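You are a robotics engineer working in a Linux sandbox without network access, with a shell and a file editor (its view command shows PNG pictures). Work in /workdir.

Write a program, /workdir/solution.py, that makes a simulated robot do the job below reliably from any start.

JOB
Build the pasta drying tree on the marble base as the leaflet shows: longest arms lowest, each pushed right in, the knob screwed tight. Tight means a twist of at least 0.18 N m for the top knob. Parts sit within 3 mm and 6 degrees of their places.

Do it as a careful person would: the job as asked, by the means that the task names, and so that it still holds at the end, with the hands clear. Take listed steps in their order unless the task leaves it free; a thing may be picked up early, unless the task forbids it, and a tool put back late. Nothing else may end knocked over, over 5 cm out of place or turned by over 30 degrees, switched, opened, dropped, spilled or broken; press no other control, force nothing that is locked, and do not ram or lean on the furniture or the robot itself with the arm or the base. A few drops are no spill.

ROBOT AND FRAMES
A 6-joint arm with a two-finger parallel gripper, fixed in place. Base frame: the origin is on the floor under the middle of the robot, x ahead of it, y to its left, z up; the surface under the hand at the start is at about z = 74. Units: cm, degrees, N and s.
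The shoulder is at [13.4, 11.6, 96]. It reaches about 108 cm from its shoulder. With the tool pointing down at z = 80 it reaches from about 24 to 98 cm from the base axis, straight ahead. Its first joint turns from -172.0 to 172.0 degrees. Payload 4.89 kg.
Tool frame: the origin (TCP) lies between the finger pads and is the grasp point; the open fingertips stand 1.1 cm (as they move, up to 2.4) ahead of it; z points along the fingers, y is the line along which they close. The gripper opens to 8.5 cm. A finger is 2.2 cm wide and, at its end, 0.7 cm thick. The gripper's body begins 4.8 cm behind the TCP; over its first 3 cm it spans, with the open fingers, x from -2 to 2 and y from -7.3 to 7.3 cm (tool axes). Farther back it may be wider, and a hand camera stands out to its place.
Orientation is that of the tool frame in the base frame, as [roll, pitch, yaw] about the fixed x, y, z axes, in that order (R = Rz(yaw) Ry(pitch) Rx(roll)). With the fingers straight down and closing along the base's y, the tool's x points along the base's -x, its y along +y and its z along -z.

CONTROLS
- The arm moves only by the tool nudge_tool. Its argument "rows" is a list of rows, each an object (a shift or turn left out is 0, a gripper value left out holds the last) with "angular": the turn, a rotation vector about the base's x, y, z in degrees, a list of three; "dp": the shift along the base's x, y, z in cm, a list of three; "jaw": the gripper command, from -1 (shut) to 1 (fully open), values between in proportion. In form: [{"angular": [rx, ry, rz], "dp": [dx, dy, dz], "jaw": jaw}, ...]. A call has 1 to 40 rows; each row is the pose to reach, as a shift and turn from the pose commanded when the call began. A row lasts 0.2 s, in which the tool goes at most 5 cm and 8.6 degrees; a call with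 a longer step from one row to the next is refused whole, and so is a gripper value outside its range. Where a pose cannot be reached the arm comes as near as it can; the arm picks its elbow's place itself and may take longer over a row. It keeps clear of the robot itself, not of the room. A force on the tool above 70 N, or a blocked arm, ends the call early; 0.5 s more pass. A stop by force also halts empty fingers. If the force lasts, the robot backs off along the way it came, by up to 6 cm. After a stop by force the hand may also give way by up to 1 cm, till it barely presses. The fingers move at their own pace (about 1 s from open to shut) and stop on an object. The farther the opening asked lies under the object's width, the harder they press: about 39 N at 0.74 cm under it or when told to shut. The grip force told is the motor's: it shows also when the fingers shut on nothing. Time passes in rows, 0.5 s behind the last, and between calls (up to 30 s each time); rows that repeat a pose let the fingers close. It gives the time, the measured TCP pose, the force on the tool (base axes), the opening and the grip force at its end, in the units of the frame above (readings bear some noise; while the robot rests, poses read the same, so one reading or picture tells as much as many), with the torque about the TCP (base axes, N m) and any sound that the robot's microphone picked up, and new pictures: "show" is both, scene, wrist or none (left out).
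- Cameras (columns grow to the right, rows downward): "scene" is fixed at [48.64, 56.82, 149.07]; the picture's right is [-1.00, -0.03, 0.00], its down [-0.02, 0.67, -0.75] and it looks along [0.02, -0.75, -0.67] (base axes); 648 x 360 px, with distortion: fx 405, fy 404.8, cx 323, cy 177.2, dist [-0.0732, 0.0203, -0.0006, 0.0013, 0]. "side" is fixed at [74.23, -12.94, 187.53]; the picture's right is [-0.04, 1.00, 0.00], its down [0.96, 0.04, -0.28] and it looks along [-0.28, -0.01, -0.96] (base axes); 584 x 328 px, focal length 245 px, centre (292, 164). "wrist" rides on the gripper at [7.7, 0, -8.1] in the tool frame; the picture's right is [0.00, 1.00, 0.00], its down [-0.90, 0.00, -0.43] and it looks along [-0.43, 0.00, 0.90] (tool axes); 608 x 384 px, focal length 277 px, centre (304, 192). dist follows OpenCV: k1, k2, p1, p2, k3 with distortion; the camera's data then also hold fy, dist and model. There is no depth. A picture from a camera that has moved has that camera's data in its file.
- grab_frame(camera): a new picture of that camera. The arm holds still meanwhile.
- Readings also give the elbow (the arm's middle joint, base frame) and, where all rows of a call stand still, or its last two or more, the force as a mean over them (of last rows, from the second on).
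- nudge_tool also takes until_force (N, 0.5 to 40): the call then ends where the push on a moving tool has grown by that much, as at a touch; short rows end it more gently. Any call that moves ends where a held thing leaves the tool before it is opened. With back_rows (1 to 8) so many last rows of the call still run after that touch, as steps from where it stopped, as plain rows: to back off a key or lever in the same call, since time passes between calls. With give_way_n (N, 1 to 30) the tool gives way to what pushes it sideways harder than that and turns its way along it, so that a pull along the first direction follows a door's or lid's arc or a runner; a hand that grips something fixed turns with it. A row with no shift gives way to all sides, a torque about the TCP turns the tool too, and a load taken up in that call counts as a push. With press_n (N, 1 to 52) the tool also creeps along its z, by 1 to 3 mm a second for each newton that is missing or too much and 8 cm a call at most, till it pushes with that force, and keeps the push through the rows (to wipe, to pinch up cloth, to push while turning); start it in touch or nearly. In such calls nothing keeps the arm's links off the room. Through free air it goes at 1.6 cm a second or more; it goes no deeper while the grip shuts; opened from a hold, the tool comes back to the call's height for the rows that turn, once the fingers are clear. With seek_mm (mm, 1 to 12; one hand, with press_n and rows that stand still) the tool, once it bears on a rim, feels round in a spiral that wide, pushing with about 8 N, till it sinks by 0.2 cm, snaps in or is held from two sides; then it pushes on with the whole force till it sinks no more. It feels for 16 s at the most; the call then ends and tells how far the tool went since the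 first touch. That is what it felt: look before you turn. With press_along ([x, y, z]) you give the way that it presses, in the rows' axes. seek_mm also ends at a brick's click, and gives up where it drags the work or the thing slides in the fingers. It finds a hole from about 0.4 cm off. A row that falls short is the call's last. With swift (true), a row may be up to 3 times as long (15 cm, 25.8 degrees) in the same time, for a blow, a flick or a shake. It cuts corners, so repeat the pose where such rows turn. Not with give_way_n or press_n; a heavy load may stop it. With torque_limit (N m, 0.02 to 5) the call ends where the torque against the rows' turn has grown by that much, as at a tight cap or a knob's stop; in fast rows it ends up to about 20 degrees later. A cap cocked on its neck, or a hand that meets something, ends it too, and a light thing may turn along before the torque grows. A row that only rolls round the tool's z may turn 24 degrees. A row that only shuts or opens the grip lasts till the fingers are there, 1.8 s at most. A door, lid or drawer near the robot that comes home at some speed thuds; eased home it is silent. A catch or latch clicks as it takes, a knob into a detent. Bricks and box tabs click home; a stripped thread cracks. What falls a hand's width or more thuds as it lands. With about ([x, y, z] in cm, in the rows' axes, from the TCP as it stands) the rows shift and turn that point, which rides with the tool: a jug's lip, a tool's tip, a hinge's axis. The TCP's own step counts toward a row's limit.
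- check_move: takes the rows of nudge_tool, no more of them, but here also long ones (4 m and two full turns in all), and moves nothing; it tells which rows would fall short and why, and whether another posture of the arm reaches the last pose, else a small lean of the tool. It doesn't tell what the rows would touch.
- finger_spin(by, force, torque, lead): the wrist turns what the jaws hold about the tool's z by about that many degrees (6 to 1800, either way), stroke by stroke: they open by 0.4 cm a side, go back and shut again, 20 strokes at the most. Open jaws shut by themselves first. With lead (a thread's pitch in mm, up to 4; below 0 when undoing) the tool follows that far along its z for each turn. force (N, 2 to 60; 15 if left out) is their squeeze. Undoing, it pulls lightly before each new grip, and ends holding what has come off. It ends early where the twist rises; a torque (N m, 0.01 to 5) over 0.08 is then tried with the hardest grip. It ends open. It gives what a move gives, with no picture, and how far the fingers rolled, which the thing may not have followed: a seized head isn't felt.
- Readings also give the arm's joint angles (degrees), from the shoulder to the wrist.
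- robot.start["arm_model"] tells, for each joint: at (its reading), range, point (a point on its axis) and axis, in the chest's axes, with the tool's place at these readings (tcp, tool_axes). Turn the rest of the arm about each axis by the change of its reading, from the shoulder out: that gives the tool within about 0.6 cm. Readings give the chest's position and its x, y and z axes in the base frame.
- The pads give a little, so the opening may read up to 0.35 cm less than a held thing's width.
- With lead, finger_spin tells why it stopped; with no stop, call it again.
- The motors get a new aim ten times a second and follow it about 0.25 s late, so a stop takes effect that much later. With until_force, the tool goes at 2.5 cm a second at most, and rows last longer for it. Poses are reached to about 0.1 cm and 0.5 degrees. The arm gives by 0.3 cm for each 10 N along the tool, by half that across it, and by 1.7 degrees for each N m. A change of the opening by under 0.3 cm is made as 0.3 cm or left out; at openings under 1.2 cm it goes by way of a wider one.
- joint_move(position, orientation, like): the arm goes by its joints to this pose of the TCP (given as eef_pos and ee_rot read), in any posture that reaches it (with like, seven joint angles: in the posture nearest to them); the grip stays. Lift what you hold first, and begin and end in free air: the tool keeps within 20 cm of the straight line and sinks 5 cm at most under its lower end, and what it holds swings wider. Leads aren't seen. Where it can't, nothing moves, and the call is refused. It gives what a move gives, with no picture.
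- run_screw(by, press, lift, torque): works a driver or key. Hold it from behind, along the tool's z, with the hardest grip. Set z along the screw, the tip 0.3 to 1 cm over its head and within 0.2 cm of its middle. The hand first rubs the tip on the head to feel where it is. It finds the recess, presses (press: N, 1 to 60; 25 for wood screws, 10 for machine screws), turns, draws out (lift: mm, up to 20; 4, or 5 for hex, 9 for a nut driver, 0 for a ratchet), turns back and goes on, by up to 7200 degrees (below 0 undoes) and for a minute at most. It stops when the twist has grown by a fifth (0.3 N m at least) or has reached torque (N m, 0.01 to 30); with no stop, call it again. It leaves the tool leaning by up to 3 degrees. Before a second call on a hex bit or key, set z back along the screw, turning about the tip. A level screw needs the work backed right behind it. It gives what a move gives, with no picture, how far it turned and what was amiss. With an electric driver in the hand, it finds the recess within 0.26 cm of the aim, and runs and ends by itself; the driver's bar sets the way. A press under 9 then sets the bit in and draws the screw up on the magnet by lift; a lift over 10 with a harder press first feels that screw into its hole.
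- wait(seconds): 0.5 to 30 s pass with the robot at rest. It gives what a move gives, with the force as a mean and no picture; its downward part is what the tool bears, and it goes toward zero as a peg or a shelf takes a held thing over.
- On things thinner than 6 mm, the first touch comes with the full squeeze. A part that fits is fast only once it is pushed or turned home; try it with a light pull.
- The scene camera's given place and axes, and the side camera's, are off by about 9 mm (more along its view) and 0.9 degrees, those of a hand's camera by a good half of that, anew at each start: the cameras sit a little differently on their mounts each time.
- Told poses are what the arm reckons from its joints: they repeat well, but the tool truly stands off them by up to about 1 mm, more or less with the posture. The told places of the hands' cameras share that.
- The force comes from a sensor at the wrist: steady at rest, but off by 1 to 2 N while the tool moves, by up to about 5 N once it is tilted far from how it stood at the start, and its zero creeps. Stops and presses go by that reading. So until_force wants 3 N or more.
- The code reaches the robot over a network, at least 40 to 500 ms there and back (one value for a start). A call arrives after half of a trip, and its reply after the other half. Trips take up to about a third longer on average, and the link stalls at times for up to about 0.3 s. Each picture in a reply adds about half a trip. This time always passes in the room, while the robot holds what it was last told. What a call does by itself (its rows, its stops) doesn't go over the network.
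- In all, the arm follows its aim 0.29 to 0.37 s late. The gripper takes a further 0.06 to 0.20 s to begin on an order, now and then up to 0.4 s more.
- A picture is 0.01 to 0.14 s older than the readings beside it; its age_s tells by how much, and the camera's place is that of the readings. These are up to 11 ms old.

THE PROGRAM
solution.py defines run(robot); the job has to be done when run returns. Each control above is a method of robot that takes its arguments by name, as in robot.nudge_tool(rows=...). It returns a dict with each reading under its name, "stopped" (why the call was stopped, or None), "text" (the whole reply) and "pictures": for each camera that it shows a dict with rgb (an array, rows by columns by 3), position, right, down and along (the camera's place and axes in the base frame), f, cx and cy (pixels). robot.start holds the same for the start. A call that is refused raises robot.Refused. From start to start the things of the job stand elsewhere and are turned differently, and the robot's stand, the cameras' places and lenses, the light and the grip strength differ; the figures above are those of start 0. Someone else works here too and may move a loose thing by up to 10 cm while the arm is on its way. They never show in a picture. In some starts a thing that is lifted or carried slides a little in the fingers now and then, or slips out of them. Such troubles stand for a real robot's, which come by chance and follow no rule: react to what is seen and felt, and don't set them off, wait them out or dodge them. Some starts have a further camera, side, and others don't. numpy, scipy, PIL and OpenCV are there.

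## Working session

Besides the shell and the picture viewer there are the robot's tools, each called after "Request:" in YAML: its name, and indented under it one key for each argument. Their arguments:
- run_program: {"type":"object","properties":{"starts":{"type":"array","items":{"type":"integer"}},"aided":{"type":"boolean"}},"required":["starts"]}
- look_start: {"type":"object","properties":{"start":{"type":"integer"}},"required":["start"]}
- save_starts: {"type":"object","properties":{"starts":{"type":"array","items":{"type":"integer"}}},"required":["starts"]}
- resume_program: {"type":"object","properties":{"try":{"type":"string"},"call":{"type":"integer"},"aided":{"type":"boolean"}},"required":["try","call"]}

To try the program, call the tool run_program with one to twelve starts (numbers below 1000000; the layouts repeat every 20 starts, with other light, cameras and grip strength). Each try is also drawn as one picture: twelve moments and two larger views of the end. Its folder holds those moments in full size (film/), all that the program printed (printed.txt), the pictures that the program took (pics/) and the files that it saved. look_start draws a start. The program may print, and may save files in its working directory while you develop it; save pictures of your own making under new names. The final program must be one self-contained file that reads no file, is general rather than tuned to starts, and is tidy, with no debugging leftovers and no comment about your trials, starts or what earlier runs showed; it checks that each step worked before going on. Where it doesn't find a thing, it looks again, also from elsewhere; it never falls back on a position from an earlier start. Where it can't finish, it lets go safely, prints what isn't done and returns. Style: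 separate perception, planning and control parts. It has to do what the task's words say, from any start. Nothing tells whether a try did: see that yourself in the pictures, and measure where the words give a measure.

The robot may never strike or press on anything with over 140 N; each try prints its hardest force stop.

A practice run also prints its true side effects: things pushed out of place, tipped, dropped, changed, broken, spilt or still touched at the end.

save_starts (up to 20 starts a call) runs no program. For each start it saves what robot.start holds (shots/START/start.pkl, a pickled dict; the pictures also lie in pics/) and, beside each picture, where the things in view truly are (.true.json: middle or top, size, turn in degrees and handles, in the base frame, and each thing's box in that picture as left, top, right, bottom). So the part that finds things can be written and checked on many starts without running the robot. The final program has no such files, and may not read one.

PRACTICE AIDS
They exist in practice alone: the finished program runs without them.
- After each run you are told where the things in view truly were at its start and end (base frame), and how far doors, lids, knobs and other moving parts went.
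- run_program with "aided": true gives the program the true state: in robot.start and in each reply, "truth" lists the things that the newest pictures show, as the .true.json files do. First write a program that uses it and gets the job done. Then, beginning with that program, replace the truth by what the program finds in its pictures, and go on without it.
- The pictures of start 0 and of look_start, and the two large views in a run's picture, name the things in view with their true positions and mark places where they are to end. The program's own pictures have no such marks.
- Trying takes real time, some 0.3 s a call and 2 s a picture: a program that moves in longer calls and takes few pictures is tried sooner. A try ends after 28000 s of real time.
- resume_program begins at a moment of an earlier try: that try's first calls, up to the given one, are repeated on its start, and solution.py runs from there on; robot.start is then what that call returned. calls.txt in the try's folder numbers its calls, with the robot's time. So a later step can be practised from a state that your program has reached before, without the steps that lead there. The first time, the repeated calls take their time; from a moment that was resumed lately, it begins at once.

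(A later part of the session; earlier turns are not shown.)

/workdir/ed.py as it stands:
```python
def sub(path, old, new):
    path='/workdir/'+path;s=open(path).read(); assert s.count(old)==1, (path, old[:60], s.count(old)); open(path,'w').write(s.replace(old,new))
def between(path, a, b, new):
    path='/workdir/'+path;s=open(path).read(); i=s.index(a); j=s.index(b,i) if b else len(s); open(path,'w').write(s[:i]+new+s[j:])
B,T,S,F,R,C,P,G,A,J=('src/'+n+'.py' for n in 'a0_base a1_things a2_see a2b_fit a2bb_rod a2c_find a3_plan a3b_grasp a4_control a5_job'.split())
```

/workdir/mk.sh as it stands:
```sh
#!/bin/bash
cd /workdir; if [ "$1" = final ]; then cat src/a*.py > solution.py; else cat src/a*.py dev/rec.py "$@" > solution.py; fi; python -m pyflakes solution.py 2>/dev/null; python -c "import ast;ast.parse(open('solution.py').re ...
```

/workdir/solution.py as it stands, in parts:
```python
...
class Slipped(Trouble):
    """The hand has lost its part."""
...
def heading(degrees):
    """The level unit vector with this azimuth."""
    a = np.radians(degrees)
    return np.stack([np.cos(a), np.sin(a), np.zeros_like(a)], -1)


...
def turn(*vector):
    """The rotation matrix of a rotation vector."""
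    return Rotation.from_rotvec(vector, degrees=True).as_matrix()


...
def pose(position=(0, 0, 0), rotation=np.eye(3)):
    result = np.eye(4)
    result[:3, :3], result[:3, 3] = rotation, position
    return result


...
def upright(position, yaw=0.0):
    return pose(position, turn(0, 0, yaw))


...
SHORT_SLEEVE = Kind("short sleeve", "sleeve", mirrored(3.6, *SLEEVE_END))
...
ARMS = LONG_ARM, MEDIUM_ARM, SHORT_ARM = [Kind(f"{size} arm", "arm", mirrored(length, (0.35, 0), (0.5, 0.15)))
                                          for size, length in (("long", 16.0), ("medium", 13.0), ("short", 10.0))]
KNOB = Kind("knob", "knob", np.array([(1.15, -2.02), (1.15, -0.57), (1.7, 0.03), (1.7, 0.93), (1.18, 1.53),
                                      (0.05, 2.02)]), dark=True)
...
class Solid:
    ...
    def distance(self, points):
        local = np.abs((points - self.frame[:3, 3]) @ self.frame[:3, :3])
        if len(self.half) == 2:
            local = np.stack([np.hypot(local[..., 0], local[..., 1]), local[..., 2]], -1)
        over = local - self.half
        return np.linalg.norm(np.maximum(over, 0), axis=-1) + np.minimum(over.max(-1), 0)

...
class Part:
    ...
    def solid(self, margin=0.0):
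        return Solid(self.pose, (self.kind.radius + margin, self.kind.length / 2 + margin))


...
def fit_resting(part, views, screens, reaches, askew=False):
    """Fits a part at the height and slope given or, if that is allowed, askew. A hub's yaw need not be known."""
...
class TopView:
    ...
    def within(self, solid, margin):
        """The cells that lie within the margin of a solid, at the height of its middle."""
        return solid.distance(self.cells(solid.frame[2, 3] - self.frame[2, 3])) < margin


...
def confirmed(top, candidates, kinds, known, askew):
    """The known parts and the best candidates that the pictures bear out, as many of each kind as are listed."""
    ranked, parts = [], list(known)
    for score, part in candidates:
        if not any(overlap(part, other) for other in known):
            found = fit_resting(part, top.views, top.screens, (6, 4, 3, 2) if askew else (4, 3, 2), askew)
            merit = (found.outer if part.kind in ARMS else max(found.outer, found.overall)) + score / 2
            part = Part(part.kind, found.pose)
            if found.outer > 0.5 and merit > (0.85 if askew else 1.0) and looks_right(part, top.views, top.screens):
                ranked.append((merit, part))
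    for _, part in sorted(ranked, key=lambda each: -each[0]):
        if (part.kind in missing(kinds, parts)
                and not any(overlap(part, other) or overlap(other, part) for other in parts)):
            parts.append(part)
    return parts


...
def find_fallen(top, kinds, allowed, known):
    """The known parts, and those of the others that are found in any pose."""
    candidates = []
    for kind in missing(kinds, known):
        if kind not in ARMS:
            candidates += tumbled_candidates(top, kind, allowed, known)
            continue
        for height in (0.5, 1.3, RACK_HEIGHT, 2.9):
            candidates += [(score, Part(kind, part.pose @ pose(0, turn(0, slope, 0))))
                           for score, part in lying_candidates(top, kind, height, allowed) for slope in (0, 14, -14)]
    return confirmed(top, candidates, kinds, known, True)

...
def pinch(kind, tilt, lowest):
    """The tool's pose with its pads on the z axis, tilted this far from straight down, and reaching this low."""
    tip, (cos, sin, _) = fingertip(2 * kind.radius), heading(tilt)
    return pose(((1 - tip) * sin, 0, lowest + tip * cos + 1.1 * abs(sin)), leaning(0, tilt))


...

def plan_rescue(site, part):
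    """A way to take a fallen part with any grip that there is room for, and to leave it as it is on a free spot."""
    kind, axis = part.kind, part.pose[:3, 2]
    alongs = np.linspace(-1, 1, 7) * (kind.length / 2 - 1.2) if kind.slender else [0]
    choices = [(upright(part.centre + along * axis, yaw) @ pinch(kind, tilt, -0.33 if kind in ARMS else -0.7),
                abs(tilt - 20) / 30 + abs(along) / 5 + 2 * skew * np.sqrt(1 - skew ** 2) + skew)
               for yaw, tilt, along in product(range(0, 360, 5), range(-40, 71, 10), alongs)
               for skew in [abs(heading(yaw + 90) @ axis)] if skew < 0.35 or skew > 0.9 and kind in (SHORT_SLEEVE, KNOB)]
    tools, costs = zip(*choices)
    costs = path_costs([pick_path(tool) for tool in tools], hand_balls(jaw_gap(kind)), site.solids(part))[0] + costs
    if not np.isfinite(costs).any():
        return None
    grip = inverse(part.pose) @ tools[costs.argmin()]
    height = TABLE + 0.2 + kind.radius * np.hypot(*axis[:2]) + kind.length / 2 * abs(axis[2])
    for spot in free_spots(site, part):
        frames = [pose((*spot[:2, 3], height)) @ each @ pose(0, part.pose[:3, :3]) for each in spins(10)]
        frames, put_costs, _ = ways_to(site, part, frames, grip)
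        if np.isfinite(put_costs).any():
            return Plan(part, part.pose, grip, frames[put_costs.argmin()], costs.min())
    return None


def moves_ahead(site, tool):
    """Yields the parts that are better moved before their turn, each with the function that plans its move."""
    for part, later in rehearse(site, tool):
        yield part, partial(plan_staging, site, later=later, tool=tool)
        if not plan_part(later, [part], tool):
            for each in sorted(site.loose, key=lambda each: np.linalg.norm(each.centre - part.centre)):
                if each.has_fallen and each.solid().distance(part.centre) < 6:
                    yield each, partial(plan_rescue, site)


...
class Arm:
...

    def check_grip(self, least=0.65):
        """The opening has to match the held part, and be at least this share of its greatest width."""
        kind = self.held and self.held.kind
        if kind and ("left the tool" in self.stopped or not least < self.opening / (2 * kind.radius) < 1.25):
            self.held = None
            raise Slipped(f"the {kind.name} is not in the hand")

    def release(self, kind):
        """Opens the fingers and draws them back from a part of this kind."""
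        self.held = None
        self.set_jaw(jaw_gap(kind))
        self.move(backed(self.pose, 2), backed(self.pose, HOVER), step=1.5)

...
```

View /workdir/v/a.png

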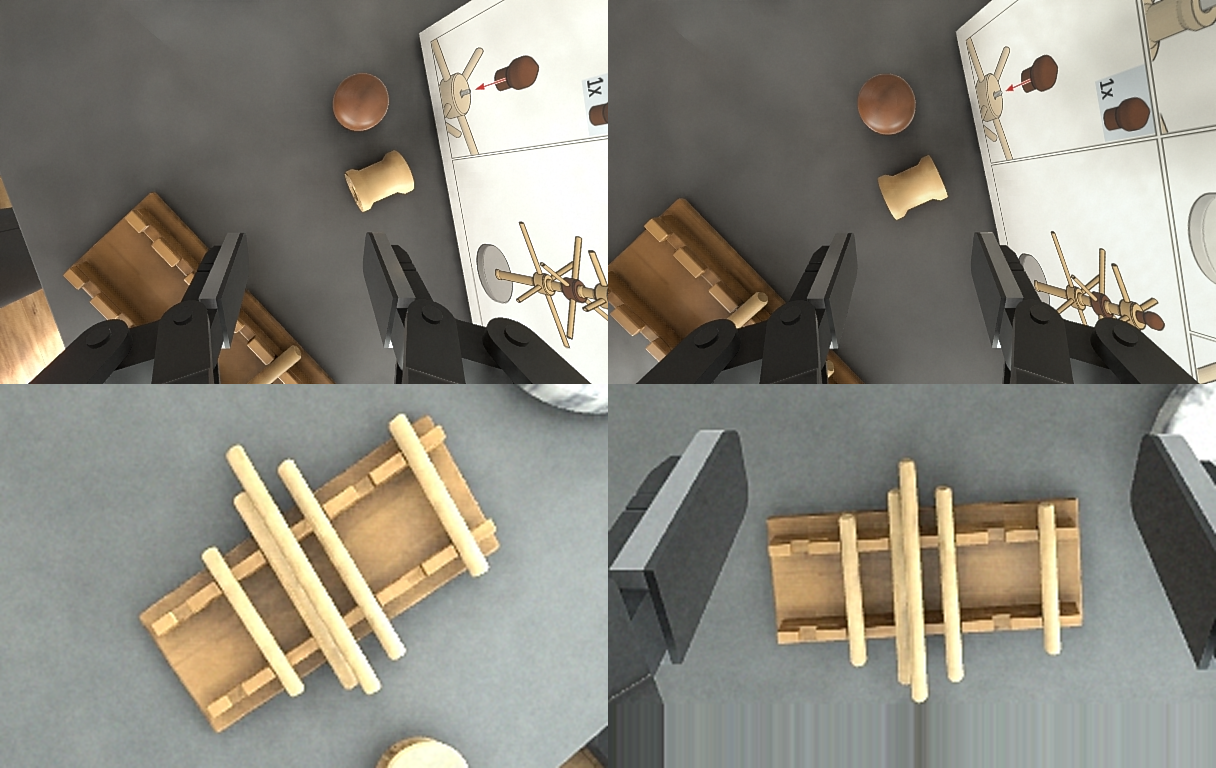

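```bash
cd /workdir && python - <<'E'
from ed import *
sub(G,"                if each.has_fallen and each.solid().distance(part.centre) < 6:","                if each is part or each.has_fallen and each.solid().distance(part.centre) < 6:")
between(G,"def plan_rescue","    tools, costs = zip",'''def plan_rescue(site, part):
    """A way to take a part with any grip that there is room for, and to leave it as it is on a free spot."""
    kind, axis = part.kind, part.pose[:3, 2]
    alongs = np.linspace(-1, 1, 7) * (kind.length / 2 - 1.2) if kind.slender else [0]
    by_its_ends = kind in (SHORT_SLEEVE, KNOB)
    choices = [(upright(part.centre + along * axis, yaw) @ pinch(kind, tilt, -0.33 if kind in ARMS else -0.7),
                abs(tilt - 20) / 30 + abs(along) / 5 + 2 * skew * np.sqrt(1 - skew ** 2) + skew)
               for yaw, tilt, along in product(range(0, 360, 5), range(-40, 71, 10), alongs)
               for skew in [abs(heading(yaw + 90) @ axis)] if skew < 0.35 or skew > 0.9 and by_its_ends]
''')
between(A,"    def check_grip","    def release",'''    def check_grip(self, least=0.65):
        """The opening has to match the held part: at least this share of its width, at most about its diagonal."""
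        if self.held:
            kind = self.held.kind
            share = self.opening / (2 * kind.radius)
            if "left the tool" in self.stopped or not least < share < (1.25 if kind.slender else 1.6):
                self.held = None
                raise Slipped(f"the {kind.name} is not in the hand")

''')
sub(C,"""            found = fit_resting(part, top.views, top.screens, (6, 4, 3, 2) if askew else (4, 3, 2), askew)""","""            found = fit_resting(part, top.views, top.screens, (6, 4, 3, 2) if askew else (4, 3, 2), askew)""")
sub(C,"""            candidates += [(score, Part(kind, part.pose @ pose(0, turn(0, slope, 0))))
                           for score, part in lying_candidates(top, kind, height, allowed) for slope in (0, 14, -14)]""","""            candidates += [(score, Part(kind, part.pose @ pose(0, turn(0, slope, 0))))
                           for score, part in lying_candidates(top, kind, height, free) for slope in (0, 14, -14)]""")
sub(C,'''    """The known parts, and those of the others that are found in any pose."""
    candidates = []
''','''    """The known parts, and those of the others that are found in any pose."""
    candidates, free = [], allowed & ~np.any([top.within(part.solid(), 0) for part in known], 0)
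''')
E
./mk.sh; awk 'length>120' solution.py | grep -v '^ *_\|^def _' | head; export OMP_NUM_THREADS=1; (python t28.py 025_start300 025_start301 025_start303 025_start304 > /tmp/b1 & python t28.py 025_start306 025_start308 025_start311 025_start313 > /tmp/b2; wait); cat /tmp/b1 /tmp/b2 | awk '/^==/ || /true/ || ($1=="found" && $(NF-3)>0.4 && $(NF-3)<90)'
```

```text
    if isinstance(x, Site): return dict(table=_plain(x.table), leaflet=x.leaflet, rod=x.rod, loose=_plain(x.loose), racks=_plain(x.racks), built=_plain(x.built))
        s.r = robot; s.start = robot.start; s.Refused = robot.Refused; s.log = [('start', {}, robot.start)]; s.notes = []; s.depth = 0
    s=Site(Solid(*d['table'][1:]),d['leaflet'],d['rod']);s.loose=[Part(_K[p[1]],p[2]) for p in d['loose']];s.built=[Part(_K[p[1]],p[2]) for p in d['built']];s.racks=[Solid(*r[1:]) for r in d['racks']];return s
    d = pickle.loads(base64.b64decode(blob)); robot.start = dict(robot.start, pictures={'scene': dict(position=[0, 0, 150], along=[.6, 0, -.8])})
    b = Builder(robot); b.scout.site = _site(d['site']); b.scout.area = d['area']; b.arm.pose = d['pose']; b.arm.jaw = d['jaw']; b.origin = d.get('origin')
    b.arm.held = d['held'] and Part(_K[d['held'][1]], d['held'][2]); b.arm.hand_camera.error, b.arm.hand_camera.cast = d['cam']
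for _n in ('fit', 'fit_held', 'fit_rod', 'fit_resting', 'find_parts', 'find_fallen', 'plan_part', 'plan_staging', 'plan_rescue', 'calibrate', 'find_marble', 'find_leaflet', 'fit_in_socket', 'fit_hub', 'fit_on_rod', 'marble_has_stayed'): _trace(_n)
for _n in ('explore', 'take_stock', 'take', 'put_down', 'thread', 'push_in', 'set_knob', 'tighten', 'step', 'inspect', 'push_home', 'bring_within_reach', 'find_hole', 'put_away', 'push_on', 'seen_lack', 'slide_down', 'measure_socket'):
== 025_start300 16 10 missing [] 88s
== 025_start301 16 11 missing [] 150s
   found short arm 57.4 -39.1 74.5 axis 0.95 -0.32 -0.00 29.7 0.97 0.98 nan
== 025_start303 16 13 missing [] 166s
== 025_start304 16 15 missing [] 59s
== 025_start306 16 14 missing [] 198s
   found short arm 39.2 -52.7 75.4 axis 0.73 0.65 0.19 38.2 0.92 0.88 nan
== 025_start308 16 11 missing [] 86s
   found short arm 24.5 -57.8 76.5 axis 0.75 -0.59 0.30 67.9 0.97 0.94 nan
== 025_start311 16 13 missing [] 110s
== 025_start313 16 14 missing [] 135s
   found short arm 46.0 -49.7 74.5 axis -0.55 0.84 -0.00 28.6 1.00 1.00 nan
```

Request:
run_program:
  starts: [459,480,429,423,424,409,415,493,498,473,412,325]
  aided: true

```text
start 459: the program ran to its end; ended at 1234 s after 464 calls; force stops 0; side effects: none; picture: runs/032_start459/film.png
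truly, at the start (base frame, cm): marble base middle [60.3, -32.8, 88.0], turned -133.0 degrees; long sleeve middle [41.6, -67.8, 79.0], turned -141.0 degrees; pale hub middle [71.7, -47.4, 75.2], turned -17.0 degrees; long arm middle [81.2, -10.9, 76.1], turned -51.0 degrees; long arm middle [34.1, -49.7, 76.1], turned -41.0 degrees; long arm middle [71.2, -18.9, 76.1], turned -51.0 degrees; long arm middle [29.9, -54.5, 76.1], turned -41.0 degrees; short sleeve middle [27.6, -69.4, 75.8], turned -84.0 degrees; dark hub middle [92.0, -7.2, 75.2], turned -42.0 degrees; medium arm middle [76.2, -14.9, 76.1], turned -51.0 degrees; medium arm middle [25.7, -59.4, 76.1], turned -41.0 degrees; medium arm middle [36.2, -47.3, 76.1], turned -41.0 degrees; medium arm middle [73.7, -16.9, 76.1], turned -51.0 degrees; short sleeve middle [23.0, -76.3, 75.8], turned 14.0 degrees; pale hub middle [91.4, -25.3, 75.2], turned -88.0 degrees; short arm middle [68.7, -20.9, 76.1], turned -51.0 degrees
truly, at the end (base frame, cm): marble base middle [60.3, -32.8, 88.0], turned -133.0 degrees; long sleeve middle [60.3, -32.9, 81.4], turned -98.0 degrees; pale hub middle [60.3, -32.8, 99.6], turned 2.0 degrees; long arm middle [69.1, -32.3, 87.3], turned -176.0 degrees; long arm middle [60.7, -41.6, 87.3], turned -87.0 degrees; long arm middle [59.7, -24.0, 87.3], turned -86.0 degrees; long arm middle [51.5, -33.2, 87.3], turned -177.0 degrees; short sleeve middle [60.3, -32.9, 96.6], turned -41.0 degrees; dark hub middle [60.3, -32.8, 93.6], turned 47.0 degrees; medium arm middle [65.7, -37.8, 93.4], turned 137.0 degrees; medium arm middle [54.9, -27.9, 93.4], turned 138.0 degrees; medium arm middle [55.3, -38.2, 93.4], turned -133.0 degrees; medium arm middle [65.3, -27.5, 93.4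], turned -133.0 degrees; short sleeve middle [60.3, -32.9, 90.6], turned 107.0 degrees; pale hub middle [60.3, -32.8, 87.6], turned -88.0 degrees; short arm middle [66.2, -32.5, 99.4], turned 4.0 degrees
Setback: the short arm is not where it was.
The tree is built and its knob is tight.

start 480: the program ran to its end; ended at 1035 s after 419 calls; force stops 0; side effects: none; picture: runs/032_start480/film.png
truly, at the start (base frame, cm): marble base middle [57.2, -23.8, 88.0], turned -136.0 degrees; long sleeve middle [15.4, -61.5, 79.0], turned -179.0 degrees; pale hub middle [75.7, -11.9, 75.2], turned 151.0 degrees; long arm middle [77.2, 9.7, 76.1], turned -60.0 degrees; long arm middle [28.3, -35.0, 76.1], turned -18.0 degrees; long arm middle [66.1, 3.3, 76.1], turned -60.0 degrees; long arm middle [26.3, -41.1, 76.1], turned -18.0 degrees; short sleeve middle [23.6, -58.0, 75.8], turned 81.0 degrees; dark hub middle [51.0, -9.3, 75.2], turned -33.0 degrees; medium arm middle [71.6, 6.5, 76.1], turned -60.0 degrees; medium arm middle [24.3, -47.1, 76.1], turned -18.0 degrees; medium arm middle [29.3, -32.0, 76.1], turned -18.0 degrees; medium arm middle [68.9, 4.9, 76.1], turned -60.0 degrees; short sleeve middle [62.0, -40.6, 75.8], turned 151.0 degrees; pale hub middle [94.3, -18.8, 75.2], turned -37.0 degrees; short arm middle [63.3, 1.7, 76.1], turned -60.0 degrees
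truly, at the end (base frame, cm): marble base middle [57.2, -23.8, 88.0], turned -136.0 degrees; long sleeve middle [57.2, -23.7, 81.4], turned -121.0 degrees; pale hub middle [57.3, -23.8, 99.6], turned 89.0 degrees; long arm middle [66.1, -23.8, 87.3], turned 0.0 degrees; long arm middle [56.9, -32.6, 87.3], turned -93.0 degrees; long arm middle [57.5, -14.9, 87.3], turned -91.0 degrees; long arm middle [48.4, -23.7, 87.3], turned -180.0 degrees; short sleeve middle [57.3, -23.8, 96.6], turned 22.0 degrees; dark hub middle [57.3, -23.8, 93.6], turned -46.0 degrees; medium arm middle [52.0, -28.9, 93.4], turned -136.0 degrees; medium arm middle [52.2, -18.4, 93.4], turned 133.0 degrees; medium arm middle [62.6, -18.8, 93.4], turned 43.0 degrees; medium arm middle [62.4, -29.1, 93.4], turned -46.0 degrees; short sleeve middle [57.3, -23.8, 90.6], turned 88.0 degrees; pale hub middle [57.3, -23.8, 87.6], turned 179.0 degrees; short arm middle [57.4, -17.9, 99.4], turned -92.0 degrees
The tree is built and its knob is tight.

start 429: the program ran to its end; ended at 1162 s after 442 calls; force stops 0; side effects: none; picture: runs/032_start429/film.png
truly, at the start (base frame, cm): marble base middle [59.5, -39.4, 88.0], turned 124.0 degrees; long sleeve middle [12.8, -71.3, 79.0], turned -53.0 degrees; pale hub middle [44.6, -31.3, 75.2], turned -152.0 degrees; long arm middle [80.6, -4.2, 76.1], turned -46.0 degrees; long arm middle [31.5, -54.9, 76.1], turned -49.0 degrees; long arm middle [71.4, -13.1, 76.1], turned -46.0 degrees; long arm middle [26.7, -59.1, 76.1], turned -49.0 degrees; short sleeve middle [44.4, -55.8, 75.8], turned 175.0 degrees; dark hub middle [79.6, -23.6, 75.2], turned -123.0 degrees; medium arm middle [76.0, -8.7, 76.1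], turned -46.0 degrees; medium arm middle [21.8, -63.3, 76.1], turned -49.0 degrees; medium arm middle [33.9, -52.8, 76.1], turned -49.0 degrees; medium arm middle [73.7, -10.9, 76.1], turned -46.0 degrees; short sleeve middle [36.6, -38.2, 75.8], turned -66.0 degrees; pale hub middle [73.6, -30.9, 75.2], turned -75.0 degrees; short arm middle [69.1, -15.3, 76.1], turned -46.0 degrees
truly, at the end (base frame, cm): marble base middle [59.5, -39.4, 88.0], turned 124.0 degrees; long sleeve middle [59.5, -39.5, 81.4], turned -4.0 degrees; pale hub middle [59.5, -39.4, 99.6], turned 169.0 degrees; long arm middle [61.2, -30.8, 87.3], turned -101.0 degrees; long arm middle [50.9, -37.8, 87.3], turned -11.0 degrees; long arm middle [57.8, -48.1, 87.3], turned -101.0 degrees; long arm middle [68.2, -41.1, 87.3], turned 169.0 degrees; short sleeve middle [59.5, -39.4, 90.6], turned 154.0 degrees; dark hub middle [59.6, -39.5, 93.6], turned -146.0 degrees; medium arm middle [55.4, -33.5, 93.4], turned -55.0 degrees; medium arm middle [63.6, -45.6, 93.4], turned -57.0 degrees; medium arm middle [65.6, -35.3, 93.4], turned 34.0 degrees; medium arm middle [53.5, -43.6, 93.4], turned -145.0 degrees; short sleeve middle [59.5, -39.5, 96.6], turned -107.0 degrees; pale hub middle [59.5, -39.4, 87.6], turned -101.0 degrees; short arm middle [60.6, -33.7, 99.4], turned -101.0 degrees
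Setback: the rod is not where it was.
The tree is built and its knob is tight.

start 423: the program ran to its end; ended at 1063 s after 373 calls; force stops 0; side effects: none; picture: runs/032_start423/film.png
truly, at the start (base frame, cm): marble base middle [56.2, -53.2, 88.0], turned 145.0 degrees; long sleeve middle [13.7, -78.0, 79.0], turned 46.0 degrees; pale hub middle [60.4, -34.9, 75.2], turned 140.0 degrees; long arm middle [93.0, -20.3, 76.1], turned -61.0 degrees; long arm middle [31.8, -57.9, 76.1], turned -31.0 degrees; long arm middle [81.8, -26.4, 76.1], turned -61.0 degrees; long arm middle [28.5, -63.4, 76.1], turned -31.0 degrees; short sleeve middle [29.9, -87.7, 75.8], turned -58.0 degrees; dark hub middle [82.5, -50.8, 75.2], turned -37.0 degrees; medium arm middle [87.4, -23.4, 76.1], turned -61.0 degrees; medium arm middle [25.2, -68.9, 76.1], turned -31.0 degrees; medium arm middle [33.5, -55.2, 76.1], turned -31.0 degrees; medium arm middle [84.6, -24.9, 76.1], turned -61.0 degrees; short sleeve middle [22.2, -87.7, 75.8], turned 120.0 degrees; pale hub middle [93.3, -34.5, 75.2], turned -124.0 degrees; short arm middle [79.0, -28.0, 76.1], turned -61.0 degrees
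truly, at the end (base frame, cm): marble base middle [56.2, -53.2, 88.0], turned 145.0 degrees; long sleeve middle [56.2, -53.2, 81.4], turned 95.0 degrees; pale hub middle [60.4, -34.9, 75.2], turned 140.0 degrees; long arm middle [93.0, -20.3, 76.1], turned -61.0 degrees; long arm middle [47.5, -54.6, 87.2], turned -171.0 degrees; long arm middle [81.8, -26.4, 76.1], turned -61.0 degrees; long arm middle [54.6, -44.5, 87.2], turned 100.0 degrees; short sleeve middle [11.8, -71.8, 75.8], turned 94.0 degrees; dark hub middle [82.5, -50.8, 75.2], turned -37.0 degrees; medium arm middle [87.4, -23.4, 76.1], turned -61.0 degrees; medium arm middle [25.2, -68.9, 76.1], turned -31.0 degrees; medium arm middle [33.5, -55.2, 76.1], turned -31.0 degrees; medium arm middle [84.6, -24.9, 76.1], turned -61.0 degrees; short sleeve middle [22.2, -87.7, 75.8], turned 120.0 degrees; pale hub middle [56.2, -53.2, 87.7], turned -80.0 degrees; short arm middle [79.0, -28.0, 76.1], turned -61.0 degrees
Setback: no long arm was found within reach.
Setback: no long arm was found within reach.
Setback: no long arm was found within reach.
Setback: no long arm was found within reach.
Setback: no long arm was found within reach.
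Setback: no long arm was found within reach.
Setback: no long arm was found within reach.
Setback: no long arm was found within reach.
Not done: a long arm is not built in; a long arm is not built in; a short sleeve is not built in; a dark hub is not built in; a medium arm is not built in; a medium arm is not built in; a medium arm is not built in; a medium arm is not built in; a short sleeve is not built in; a pale hub is not built in; a short arm is not built in; a short arm is not built in; a short arm is not built in; a short arm is not built in; a knob is not built in; the knob is not tight.

start 424: the program ran to its end; ended at 1121 s after 441 calls; force stops 0; side effects: none; picture: runs/032_start424/film.png
truly, at the start (base frame, cm): marble base middle [49.9, -26.9, 88.0], turned -123.0 degrees; long sleeve middle [37.1, -36.7, 79.0], turned 55.0 degrees; pale hub middle [56.3, -9.6, 75.2], turned 27.0 degrees; long arm middle [71.2, 9.0, 76.1], turned -47.0 degrees; long arm middle [26.7, -45.6, 76.1], turned -35.0 degrees; long arm middle [61.8, 0.3, 76.1], turned -47.0 degrees; long arm middle [23.0, -50.8, 76.1], turned -35.0 degrees; short sleeve middle [4.7, -53.2, 75.8], turned 134.0 degrees; dark hub middle [83.1, 1.8, 75.2], turned -174.0 degrees; medium arm middle [66.5, 4.7, 76.1], turned -47.0 degrees; medium arm middle [19.3, -56.1, 76.1], turned -35.0 degrees; medium arm middle [28.6, -43.0, 76.1], turned -35.0 degrees; medium arm middle [64.1, 2.5, 76.1], turned -47.0 degrees; short sleeve middle [30.8, -29.6, 75.8], turned -151.0 degrees; pale hub middle [76.2, 15.5, 75.2], turned -34.0 degrees; short arm middle [59.4, -1.8, 76.1], turned -47.0 degrees
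truly, at the end (base frame, cm): marble base middle [49.9, -26.9, 88.0], turned -123.0 degrees; long sleeve middle [49.9, -26.9, 81.4], turned 58.0 degrees; pale hub middle [49.9, -26.9, 99.6], turned 12.0 degrees; long arm middle [58.6, -25.3, 87.3], turned 10.0 degrees; long arm middle [48.3, -18.3, 87.3], turned 101.0 degrees; long arm middle [51.7, -35.6, 87.3], turned -78.0 degrees; long arm middle [41.3, -28.6, 87.3], turned -169.0 degrees; short sleeve middle [49.9, -26.9, 90.6], turned 76.0 degrees; dark hub middle [49.9, -26.9, 93.6], turned -122.0 degrees; medium arm middle [43.7, -23.1, 93.4], turned 148.0 degrees; medium arm middle [53.8, -20.8, 93.4], turned 57.0 degrees; medium arm middle [56.1, -30.9, 93.4], turned -33.0 degrees; medium arm middle [46.1, -33.2, 93.4], turned -121.0 degrees; short sleeve middle [49.9, -26.9, 96.6], turned -106.0 degrees; pale hub middle [49.9, -26.9, 87.6], turned 11.0 degrees; short arm middle [55.6, -25.7, 99.4], turned -168.0 degrees
The tree is built and its knob is tight.

start 409: the program ran to its end; ended at 1537 s after 573 calls; force stops 0; side effects: none; picture: runs/032_start409/film.png
truly, at the start (base frame, cm): marble base middle [59.5, -39.4, 88.0], turned 124.0 degrees; long sleeve middle [12.8, -71.3, 79.0], turned -53.0 degrees; pale hub middle [44.6, -31.3, 75.2], turned -152.0 degrees; long arm middle [80.6, -4.2, 76.1], turned -46.0 degrees; long arm middle [31.5, -54.9, 76.1], turned -49.0 degrees; long arm middle [71.4, -13.1, 76.1], turned -46.0 degrees; long arm middle [26.7, -59.1, 76.1], turned -49.0 degrees; short sleeve middle [44.4, -55.8, 75.8], turned 175.0 degrees; dark hub middle [79.6, -23.6, 75.2], turned -123.0 degrees; medium arm middle [76.0, -8.7, 76.1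], turned -46.0 degrees; medium arm middle [21.8, -63.3, 76.1], turned -49.0 degrees; medium arm middle [33.9, -52.8, 76.1], turned -49.0 degrees; medium arm middle [73.7, -10.9, 76.1], turned -46.0 degrees; short sleeve middle [36.6, -38.2, 75.8], turned -66.0 degrees; pale hub middle [73.6, -30.9, 75.2], turned -75.0 degrees; short arm middle [69.1, -15.3, 76.1], turned -46.0 degrees
truly, at the end (base frame, cm): marble base middle [64.3, -44.6, 88.0], turned 130.0 degrees; long sleeve middle [64.3, -44.5, 81.4], turned -7.0 degrees; pale hub middle [44.6, -31.3, 75.2], turned -152.0 degrees; long arm middle [55.5, -43.9, 87.4], turned 175.0 degrees; long arm middle [36.1, -65.5, 74.5], turned 30.0 degrees; long arm middle [65.0, -35.9, 87.3], turned 85.0 degrees; long arm middle [73.1, -45.4, 87.4], turned -5.0 degrees; short sleeve middle [44.4, -55.8, 75.8], turned 175.0 degrees; dark hub middle [79.6, -23.6, 75.2], turned -123.0 degrees; medium arm middle [76.0, -8.7, 76.1], turned -46.0 degrees; medium arm middle [21.8, -63.3, 76.1], turned -49.0 degrees; medium arm middle [33.9, -52.9, 76.1], turned -49.0 degrees; medium arm middle [73.7, -10.9, 76.1], turned -46.0 degrees; short sleeve middle [36.6, -38.2, 75.8], turned -66.0 degrees; pale hub middle [64.3, -44.6, 87.6], turned -5.0 degrees; short arm middle [69.0, -15.3, 76.1], turned -46.0 degrees
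Setback: the marble base with its rod, or the leaflet, was not found.
Setback: the rod is not where it was.
Setback: the rod is not where it was.
Setback: no long arm was found within reach.
Setback: no long arm was found within reach.
Setback: no long arm was found within reach.
Setback: no long arm was found within reach.
Setback: no long arm was found within reach.
Setback: no long arm was found within reach.
Setback: no long arm was found within reach.
Setback: no long arm was found within reach.
Not done: a long arm is not built in; a short sleeve is not built in; a dark hub is not built in; a medium arm is not built in; a medium arm is not built in; a medium arm is not built in; a medium arm is not built in; a short sleeve is not built in; a pale hub is not built in; a short arm is not built in; a short arm is not built in; a short arm is not built in; a short arm is not built in; a knob is not built in; the knob is not tight.

start 415: the program ran to its end; ended at 1069 s after 398 calls; force stops 0; side effects: none; picture: runs/032_start415/film.png
truly, at the start (base frame, cm): marble base middle [65.5, -31.3, 88.0], turned -113.0 degrees; long sleeve middle [12.9, -58.1, 79.0], turned 49.0 degrees; pale hub middle [56.6, -16.9, 75.2], turned 55.0 degrees; long arm middle [83.6, 2.6, 76.1], turned -54.0 degrees; long arm middle [28.7, -46.5, 76.1], turned -45.0 degrees; long arm middle [73.3, -4.8, 76.1], turned -54.0 degrees; long arm middle [24.3, -51.0, 76.1], turned -45.0 degrees; short sleeve middle [18.3, -68.2, 75.8], turned 111.0 degrees; dark hub middle [101.1, -6.9, 75.2], turned -66.0 degrees; medium arm middle [78.5, -1.1, 76.1], turned -54.0 degrees; medium arm middle [19.8, -55.6, 76.1], turned -45.0 degrees; medium arm middle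 [31.0, -44.2, 76.1], turned -45.0 degrees; medium arm middle [75.9, -3.0, 76.1], turned -54.0 degrees; short sleeve middle [45.4, -30.5, 75.8], turned 114.0 degrees; pale hub middle [89.0, -26.3, 75.2], turned 151.0 degrees; short arm middle [70.7, -6.7, 76.1], turned -54.0 degrees
truly, at the end (base frame, cm): marble base middle [65.5, -31.3, 88.0], turned -113.0 degrees; long sleeve middle [65.5, -31.4, 81.4], turned -17.0 degrees; pale hub middle [65.5, -31.3, 99.6], turned 22.0 degrees; long arm middle [61.9, -23.2, 87.3], turned -66.0 degrees; long arm middle [57.3, -34.5, 87.3], turned -158.0 degrees; long arm middle [73.6, -27.8, 87.3], turned -157.0 degrees; long arm middle [69.1, -39.3, 87.3], turned -66.0 degrees; short sleeve middle [65.5, -31.3, 90.6], turned -35.0 degrees; dark hub middle [65.5, -31.3, 93.6], turned 68.0 degrees; medium arm middle [58.7, -28.7, 93.4], turned 159.0 degrees; medium arm middle [72.3, -33.9, 93.4], turned -21.0 degrees; medium arm middle [62.8, -38.1, 93.4], turned -111.0 degrees; medium arm middle [68.3, -24.5, 93.4], turned 68.0 degrees; short sleeve middle [65.5, -31.3, 96.6], turned 80.0 degrees; pale hub middle [65.5, -31.3, 87.6], turned 112.0 degrees; short arm middle [63.2, -25.9, 99.4], turned -66.0 degrees
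The tree is built and its knob is tight.

start 493: the program ran to its end; ended at 2182 s after 904 calls; force stops 0; side effects: none; picture: runs/032_start493/film.png
truly, at the start (base frame, cm): marble base middle [55.6, -48.0, 88.0], turned -141.0 degrees; long sleeve middle [15.4, -65.9, 79.0], turned -88.0 degrees; pale hub middle [90.9, -39.4, 75.2], turned -162.0 degrees; long arm middle [72.6, -17.9, 76.1], turned -11.0 degrees; long arm middle [30.4, -52.6, 76.1], turned -52.0 degrees; long arm middle [70.1, -30.5, 76.1], turned -11.0 degrees; long arm middle [25.3, -56.5, 76.1], turned -52.0 degrees; short sleeve middle [33.6, -73.8, 75.8], turned 158.0 degrees; dark hub middle [79.0, -38.0, 75.2], turned -45.0 degrees; medium arm middle [71.3, -24.2, 76.1], turned -11.0 degrees; medium arm middle [20.3, -60.5, 76.1], turned -52.0 degrees; medium arm middle [32.9, -50.7, 76.1], turned -52.0 degrees; medium arm middle [70.7, -27.3, 76.1], turned -11.0 degrees; short sleeve middle [26.6, -69.4, 75.8], turned 43.0 degrees; pale hub middle [75.5, -58.0, 75.2], turned -148.0 degrees; short arm middle [69.5, -33.6, 76.1], turned -11.0 degrees
truly, at the end (base frame, cm): marble base middle [55.6, -48.0, 88.0], turned -141.0 degrees; long sleeve middle [15.4, -65.9, 79.0], turned -88.0 degrees; pale hub middle [92.4, -20.3, 75.2], turned 116.0 degrees; long arm middle [72.6, -17.9, 76.1], turned -11.0 degrees; long arm middle [30.4, -52.6, 76.1], turned -52.0 degrees; long arm middle [70.1, -30.5, 76.1], turned -11.0 degrees; long arm middle [25.3, -56.5, 76.1], turned -52.0 degrees; short sleeve middle [33.6, -73.8, 75.8], turned 158.0 degrees; dark hub middle [79.0, -38.0, 75.2], turned -45.0 degrees; medium arm middle [71.3, -24.2,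 76.1], turned -11.0 degrees; medium arm middle [20.3, -60.5, 76.1], turned -52.0 degrees; medium arm middle [32.9, -50.7, 76.1], turned -52.0 degrees; medium arm middle [70.7, -27.3, 76.1], turned -11.0 degrees; short sleeve middle [26.6, -69.4, 75.8], turned 43.0 degrees; pale hub middle [75.5, -58.0, 75.2], turned -148.0 degrees; short arm middle [69.5, -33.6, 76.1], turned -11.0 degrees
Setback: no long sleeve was found within reach.
Setback: no long sleeve was found within reach.
Setback: the pale hub is not where it was.
Setback: no long sleeve was found within reach.
Setback: no long sleeve was found within reach.
Setback: no long sleeve was found within reach.
Setback: no long sleeve was found within reach.
Setback: no long sleeve was found within reach.
Not done: a long sleeve is not built in; a pale hub is not built in; a long arm is not built in; a long arm is not built in; a long arm is not built in; a long arm is not built in; a short sleeve is not built in; a dark hub is not built in; a medium arm is not built in; a medium arm is not built in; a medium arm is not built in; a medium arm is not built in; a short sleeve is not built in; a pale hub is not built in; a short arm is not built in; a short arm is not built in; a short arm is not built in; a short arm is not built in; a knob is not built in; the knob is not tight.

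start 498: the program ran to its end; ended at 1344 s after 418 calls; force stops 0; side effects: none; picture: runs/032_start498/film.png
truly, at the start (base frame, cm): marble base middle [55.0, -42.0, 88.0], turned -141.0 degrees; long sleeve middle [41.5, -48.7, 79.0], turned -54.0 degrees; pale hub middle [78.3, -41.4, 75.2], turned 150.0 degrees; long arm middle [76.7, -6.1, 76.1], turned -45.0 degrees; long arm middle [24.3, -53.2, 76.1], turned -36.0 degrees; long arm middle [67.7, -15.2, 76.1], turned -45.0 degrees; long arm middle [20.5, -58.4, 76.1], turned -36.0 degrees; short sleeve middle [15.7, -72.2, 75.8], turned -11.0 degrees; dark hub middle [46.7, -28.4, 75.2], turned 165.0 degrees; medium arm middle [72.2, -10.7, 76.1], turned -45.0 degrees; medium arm middle [16.7, -63.5, 76.1], turned -36.0 degrees; medium arm middle [26.1, -50.6, 76.1], turned -36.0 degrees; medium arm middle [69.9, -12.9, 76.1], turned -45.0 degrees; short sleeve middle [45.6, -52.1, 75.8], turned -152.0 degrees; pale hub middle [86.2, -3.3, 75.2], turned -20.0 degrees; short arm middle [65.4, -17.4, 76.1], turned -45.0 degrees
truly, at the end (base frame, cm): marble base middle [55.0, -42.0, 88.0], turned -141.0 degrees; long sleeve middle [55.0, -42.0, 81.4], turned -20.0 degrees; pale hub middle [55.0, -42.0, 87.6], turned 173.0 degrees; long arm middle [53.8, -50.8, 87.3], turned -98.0 degrees; long arm middle [56.1, -33.3, 87.3], turned 83.0 degrees; long arm middle [46.2, -40.9, 87.3], turned 173.0 degrees; long arm middle [63.7, -43.1, 87.3], turned -7.0 degrees; short sleeve middle [55.0, -42.0, 90.6], turned 155.0 degrees; dark hub middle [55.0, -42.0, 93.6], turned 129.0 degrees; medium arm middle [59.6, -47.7, 93.4], turned -51.0 degrees; medium arm middle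 [50.6, -36.2, 93.4], turned 127.0 degrees; medium arm middle [49.3, -46.5, 93.4], turned -142.0 degrees; medium arm middle [60.8, -37.5, 93.4], turned 38.0 degrees; short sleeve middle [55.0, -42.0, 96.6], turned -177.0 degrees; pale hub middle [55.0, -42.0, 99.6], turned -6.0 degrees; short arm middle [60.8, -42.6, 99.4], turned -5.0 degrees
Setback: the short sleeve does not sit where it belongs.
The tree is built and its knob is tight.

start 473: the program ran to its end; ended at 1026 s after 407 calls; force stops 0; side effects: none; picture: runs/032_start473/film.png
truly, at the start (base frame, cm): marble base middle [55.6, -48.0, 88.0], turned -141.0 degrees; long sleeve middle [15.4, -65.9, 79.0], turned -88.0 degrees; pale hub middle [90.9, -39.4, 75.2], turned -162.0 degrees; long arm middle [72.6, -17.9, 76.1], turned -11.0 degrees; long arm middle [30.4, -52.6, 76.1], turned -52.0 degrees; long arm middle [70.1, -30.5, 76.1], turned -11.0 degrees; long arm middle [25.3, -56.5, 76.1], turned -52.0 degrees; short sleeve middle [33.6, -73.8, 75.8], turned 158.0 degrees; dark hub middle [79.0, -38.0, 75.2], turned -45.0 degrees; medium arm middle [71.3, -24.2, 76.1], turned -11.0 degrees; medium arm middle [20.3, -60.5, 76.1], turned -52.0 degrees; medium arm middle [32.9, -50.7, 76.1], turned -52.0 degrees; medium arm middle [70.7, -27.3, 76.1], turned -11.0 degrees; short sleeve middle [26.6, -69.4, 75.8], turned 43.0 degrees; pale hub middle [75.5, -58.0, 75.2], turned -148.0 degrees; short arm middle [69.5, -33.6, 76.1], turned -11.0 degrees
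truly, at the end (base frame, cm): marble base middle [55.6, -48.0, 88.0], turned -141.0 degrees; long sleeve middle [55.6, -48.0, 81.4], turned 175.0 degrees; pale hub middle [55.7, -48.0, 87.6], turned 173.0 degrees; long arm middle [56.8, -39.2, 87.3], turned 82.0 degrees; long arm middle [46.9, -46.8, 87.3], turned 173.0 degrees; long arm middle [64.4, -49.0, 87.3], turned -7.0 degrees; long arm middle [54.4, -56.7, 87.3], turned -99.0 degrees; short sleeve middle [55.6, -48.0, 90.6], turned 154.0 degrees; dark hub middle [55.7, -48.0, 93.6], turned -51.0 degrees; medium arm middle [60.4, -53.6, 93.4], turned -50.0 degrees; medium arm middle [50.9, -42.4, 93.4], turned 131.0 degrees; medium arm middle [50.0, -52.6, 93.4], turned -141.0 degrees; medium arm middle [61.4, -43.4, 93.4], turned 39.0 degrees; short sleeve middle [55.6, -47.9, 96.6], turned 100.0 degrees; pale hub middle [55.6, -47.9, 99.6], turned -96.0 degrees; short arm middle [56.1, -42.1, 99.4], turned 86.0 degrees
The tree is built and its knob is tight.

start 412: the program ran to its end; ended at 1221 s after 432 calls; force stops 0; side effects: none; picture: runs/032_start412/film.png
truly, at the start (base frame, cm): marble base middle [59.2, -33.1, 88.0], turned 45.0 degrees; long sleeve middle [31.8, -73.0, 79.0], turned 137.0 degrees; pale hub middle [83.7, -32.4, 75.2], turned -96.0 degrees; long arm middle [82.7, -0.4, 76.1], turned -36.0 degrees; long arm middle [38.6, -43.4, 76.1], turned -48.0 degrees; long arm middle [75.2, -10.7, 76.1], turned -36.0 degrees; long arm middle [33.9, -47.7, 76.1], turned -48.0 degrees; short sleeve middle [24.6, -56.9, 75.8], turned -176.0 degrees; dark hub middle [105.8, -2.2, 75.2], turned -97.0 degrees; medium arm middle [79.0, -5.6, 76.1],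 turned -36.0 degrees; medium arm middle [29.1, -52.0, 76.1], turned -48.0 degrees; medium arm middle [41.0, -41.3, 76.1], turned -48.0 degrees; medium arm middle [77.1, -8.1, 76.1], turned -36.0 degrees; short sleeve middle [52.3, -48.4, 75.8], turned -37.0 degrees; pale hub middle [107.0, -31.9, 75.2], turned 48.0 degrees; short arm middle [73.3, -13.3, 76.1], turned -36.0 degrees
truly, at the end (base frame, cm): marble base middle [59.2, -33.1, 88.0], turned 45.0 degrees; long sleeve middle [59.1, -33.1, 81.4], turned -172.0 degrees; pale hub middle [59.1, -33.1, 99.6], turned 180.0 degrees; long arm middle [59.1, -24.2, 87.3], turned -89.0 degrees; long arm middle [59.1, -41.9, 87.3], turned -90.0 degrees; long arm middle [68.0, -33.2, 87.3], turned -1.0 degrees; long arm middle [50.4, -33.0, 87.3], turned 180.0 degrees; short sleeve middle [59.1, -33.1, 96.6], turned -156.0 degrees; dark hub middle [59.2, -33.1, 93.6], turned 43.0 degrees; medium arm middle [54.3, -27.6, 93.4], turned 131.0 degrees; medium arm middle [64.5, -28.1, 93.4], turned 43.0 degrees; medium arm middle [53.9, -38.1, 93.4], turned -136.0 degrees; medium arm middle [64.1, -38.4, 93.4], turned -47.0 degrees; short sleeve middle [59.1, -33.1, 90.6], turned -58.0 degrees; pale hub middle [59.2, -33.1, 87.6], turned 0.0 degrees; short arm middle [53.3, -33.1, 99.4], turned 180.0 degrees
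The tree is built and its knob is tight.

start 325: the program ran to its end; ended at 1131 s after 411 calls; force stops 0; side effects: none; picture: runs/032_start325/film.png
truly, at the start (base frame, cm): marble base middle [61.9, -34.3, 88.0], turned -146.0 degrees; long sleeve middle [41.3, -70.0, 79.0], turned 74.0 degrees; pale hub middle [71.7, -19.4, 75.2], turned 22.0 degrees; long arm middle [102.5, -8.4, 76.1], turned -73.0 degrees; long arm middle [42.3, -46.8, 76.1], turned -43.0 degrees; long arm middle [90.2, -12.1, 76.1], turned -73.0 degrees; long arm middle [37.9, -51.6, 76.1], turned -43.0 degrees; short sleeve middle [52.8, -59.9, 75.8], turned 114.0 degrees; dark hub middle [89.7, -29.4, 75.2], turned 165.0 degrees; medium arm middle [96.3, -10.2, 76.1], turned -73.0 degrees; medium arm middle [33.6, -56.3, 76.1], turned -43.0 degrees; medium arm middle [44.4, -44.5, 76.1], turned -43.0 degrees; medium arm middle [93.3, -11.1, 76.1], turned -73.0 degrees; short sleeve middle [70.6, -47.5, 75.8], turned -137.0 degrees; pale hub middle [109.5, 0.0, 75.2], turned 62.0 degrees; short arm middle [87.1, -13.0, 76.1], turned -73.0 degrees
truly, at the end (base frame, cm): marble base middle [61.9, -34.3, 88.0], turned -146.0 degrees; long sleeve middle [61.9, -34.3, 81.4], turned 103.0 degrees; pale hub middle [61.9, -34.3, 99.6], turned 168.0 degrees; long arm middle [63.5, -25.6, 87.3], turned -100.0 degrees; long arm middle [60.0, -42.9, 87.3], turned -102.0 degrees; long arm middle [70.5, -36.0, 87.3], turned 169.0 degrees; long arm middle [53.2, -32.5, 87.3], turned 169.0 degrees; short sleeve middle [61.9, -34.3, 90.6], turned 135.0 degrees; dark hub middle [61.9, -34.2, 93.6], turned 123.0 degrees; medium arm middle [66.0, -40.3, 93.4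], turned 124.0 degrees; medium arm middle [55.8, -38.3, 93.4], turned -146.0 degrees; medium arm middle [68.0, -30.2, 93.4], turned 34.0 degrees; medium arm middle [57.8, -28.2, 93.4], turned -56.0 degrees; short sleeve middle [61.9, -34.2, 96.6], turned 63.0 degrees; pale hub middle [61.9, -34.3, 87.6], turned 168.0 degrees; short arm middle [63.0, -28.6, 99.4], turned -101.0 degrees
The tree is built and its knob is tight.
```

```bash
cd /workdir; for s in 423 409 493; do python lc.py 032_start$s | cut -c1-170 | head -22; done; for s in 459 429 498; do python lc.py 032_start$s | cut -c1-200 | grep -A2 '!!\|==' ; done
```

```text
== 032_start423
0 0s explore  14/19 14/19 14/19
49 107s step long sleeve H(0.05 0.00 -0.07,0.1) F(-0.02 0.01 -0.05,0.0|1.0 1.0)
69 191s step pale hub H(-0.01 0.01 -0.34,-0.3) F(0.05 0.02 -0.02,-0.4|0.8 0.9)
93 250s step long arm H(-0.00 -0.02 0.01,0.0) F(0.08 0.10 -0.09,0.6|1.0 0.9). P-0.07 S0.05
111 288s step long arm H(0.00 -0.01 0.11,0.0) F(0.11 0.21 -0.04,1.4|0.9 0.9). P-0.19 S0.02
129 327s step long arm !!129:no long arm was found within reach
129 327s explore  10/15 10/15 10/15
162 402s step long arm !!162:no long arm was found within reach
162 402s explore  10/15 10/15 10/15 H(0.01 0.01 -0.07,-0.1)
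204 550s put_down 
209 560s step long arm !!209:no long arm was found within reach
209 560s explore  10/15 10/15 10/15
241 631s step long arm !!241:no long arm was found within reach
241 631s explore  10/15 10/15 10/15
273 729s step long arm !!273:no long arm was found within reach
273 729s explore  10/15 10/15 10/15
307 831s step long arm !!307:no long arm was found within reach
307 831s explore  10/15 10/15 10/15
339 929s step long arm !!339:no long arm was found within reach
339 929s explore  10/15 10/15 10/15
371 1026s step long arm !!371:no long arm was found within reach
== 032_start409
0 0s explore  !!32:the marble base with its rod, or the leaflet, was not found
32 58s explore  17/19 17/19 18/19 H(0.00 0.03 -0.01,-0.0)
91 228s put_down  H(0.00 0.01 0.02,0.0)
106 258s put_down  H(0.00 0.02 0.03,0.0)
121 288s put_down  H(0.04 -0.00 -0.00,0.0)
134 320s put_down 
139 329s step long sleeve H(0.08 -0.03 -0.06,-0.0) F(-0.03 0.02 -0.01,-0.0|0.9 0.8)
159 384s step pale hub H(0.05 -0.00 -0.04,-0.1) !!169:the rod is not where it was
170 404s put_down 
175 415s explore  17/18 16/18 17/18
210 490s step pale hub H(0.03 -0.01 -0.09,-0.0) !!220:the rod is not where it was
221 548s put_down 
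226 558s explore  17/18 17/18 17/18
261 635s step pale hub H(0.02 -0.02 -0.05,0.0) F(0.01 0.01 -0.02,-0.5|0.9 1.0)
280 712s step long arm H(0.00 0.01 0.01,0.0) F(0.02 -0.01 -0.05,0.6|0.9 1.0). P-0.05 S-0.01
298 750s step long arm H(0.00 0.02 0.01,0.0) F(0.03 0.02 -0.01,-0.2|0.9 0.9). P-0.02 S0.02
317 790s step long arm H(0.00 0.02 0.01,-0.0) F(0.02 0.03 -0.01,0.5|0.9 1.0). P0.01 S0.14
334 825s step long arm !!334:no long arm was found within reach
334 825s explore  13/14 13/14 13/14
368 898s step long arm !!368:no long arm was found within reach
368 898s explore  13/14 12/14 12/14
== 032_start493
0 0s explore  3/19 3/19 3/19 RESCUE H(-0.01 0.01 -0.07,-0.0)
50 150s put_down  RESCUE H(0.10 -0.05 -0.26,0.1)
64 183s put_down  RESCUE H(0.06 -0.03 -0.26,0.1)
78 217s put_down  RESCUE H(0.01 0.01 -0.26,0.1)
91 242s put_down  RESCUE H(0.03 -0.01 -0.26,0.0)
104 268s put_down  RESCUE H(0.02 0.00 -0.27,0.1)
117 294s put_down  RESCUE H(0.03 -0.01 -0.25,0.1)
130 320s put_down  RESCUE H(0.03 -0.01 -0.27,0.1)
143 346s put_down 
148 357s step long sleeve !!148:no long sleeve was found within reach
148 357s explore  3/19 3/19 3/19 RESCUE H(0.00 -0.01 -0.06,-0.1)
172 434s put_down  RESCUE H(-0.03 -0.00 -0.27,-0.0)
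185 460s put_down  RESCUE H(-0.01 -0.01 -0.24,-0.1)
198 486s put_down  RESCUE H(-0.01 -0.01 -0.24,-0.1)
211 512s put_down  RESCUE H(-0.03 -0.00 -0.27,-0.1)
224 538s put_down  RESCUE H(-0.01 -0.01 -0.25,-0.1)
237 565s put_down  RESCUE H(-0.05 0.01 -0.25,-0.1)
250 591s put_down  RESCUE H(-0.03 -0.00 -0.26,-0.1)
263 616s put_down 
268 628s step long sleeve !!268:no long sleeve was found within reach
268 628s explore  3/19 3/19 3/19 RESCUE L(0.0 -0.0 -0.0|nan 0.0 0.0) !!287:the pale hub is not where it was
== 032_start459
0 0s explore  19/19 H(0.00 -0.01 -0.01,0.0)
43 113s put_down 
--
331 790s step short arm L(-3.0 -0.4 -0.3|0.7 0.4 nan) !!335:the short arm is not where it was
335 797s explore  4/4
353 835s step short arm H(0.00 0.00 0.03,0.0) F(-0.03 -0.04 -0.11,0.2|0.8 0.7). P-0.12 S-0.06
== 032_start429
0 0s explore  19/19 H(-0.01 0.02 -0.00,-0.0)
40 94s put_down 
45 104s step long sleeve H(0.09 -0.01 -0.03,-0.2) !!56:the rod is not where it was
57 137s put_down 
62 150s explore  19/19
== 032_start498
0 0s explore  19/19
32 82s step long sleeve H(0.09 0.01 0.02,0.1) SEEK F(-0.03 -0.00 -0.05,-0.0|0.7 0.9)
--
142 404s step short sleeve STOP149[stopped in row 9: the held thing left the tool; the commande] !!149:the short sleeve is not in the hand F(0.00 -0.01 -0.00,0.0|0.1 0.4) !!152:the short sleeve does n
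152 430s explore  13/13
169 472s step short sleeve H(0.08 0.01 -0.19,0.1) SEEK F(-0.01 -0.02 -0.01,-0.0|0.7 0.9)
```

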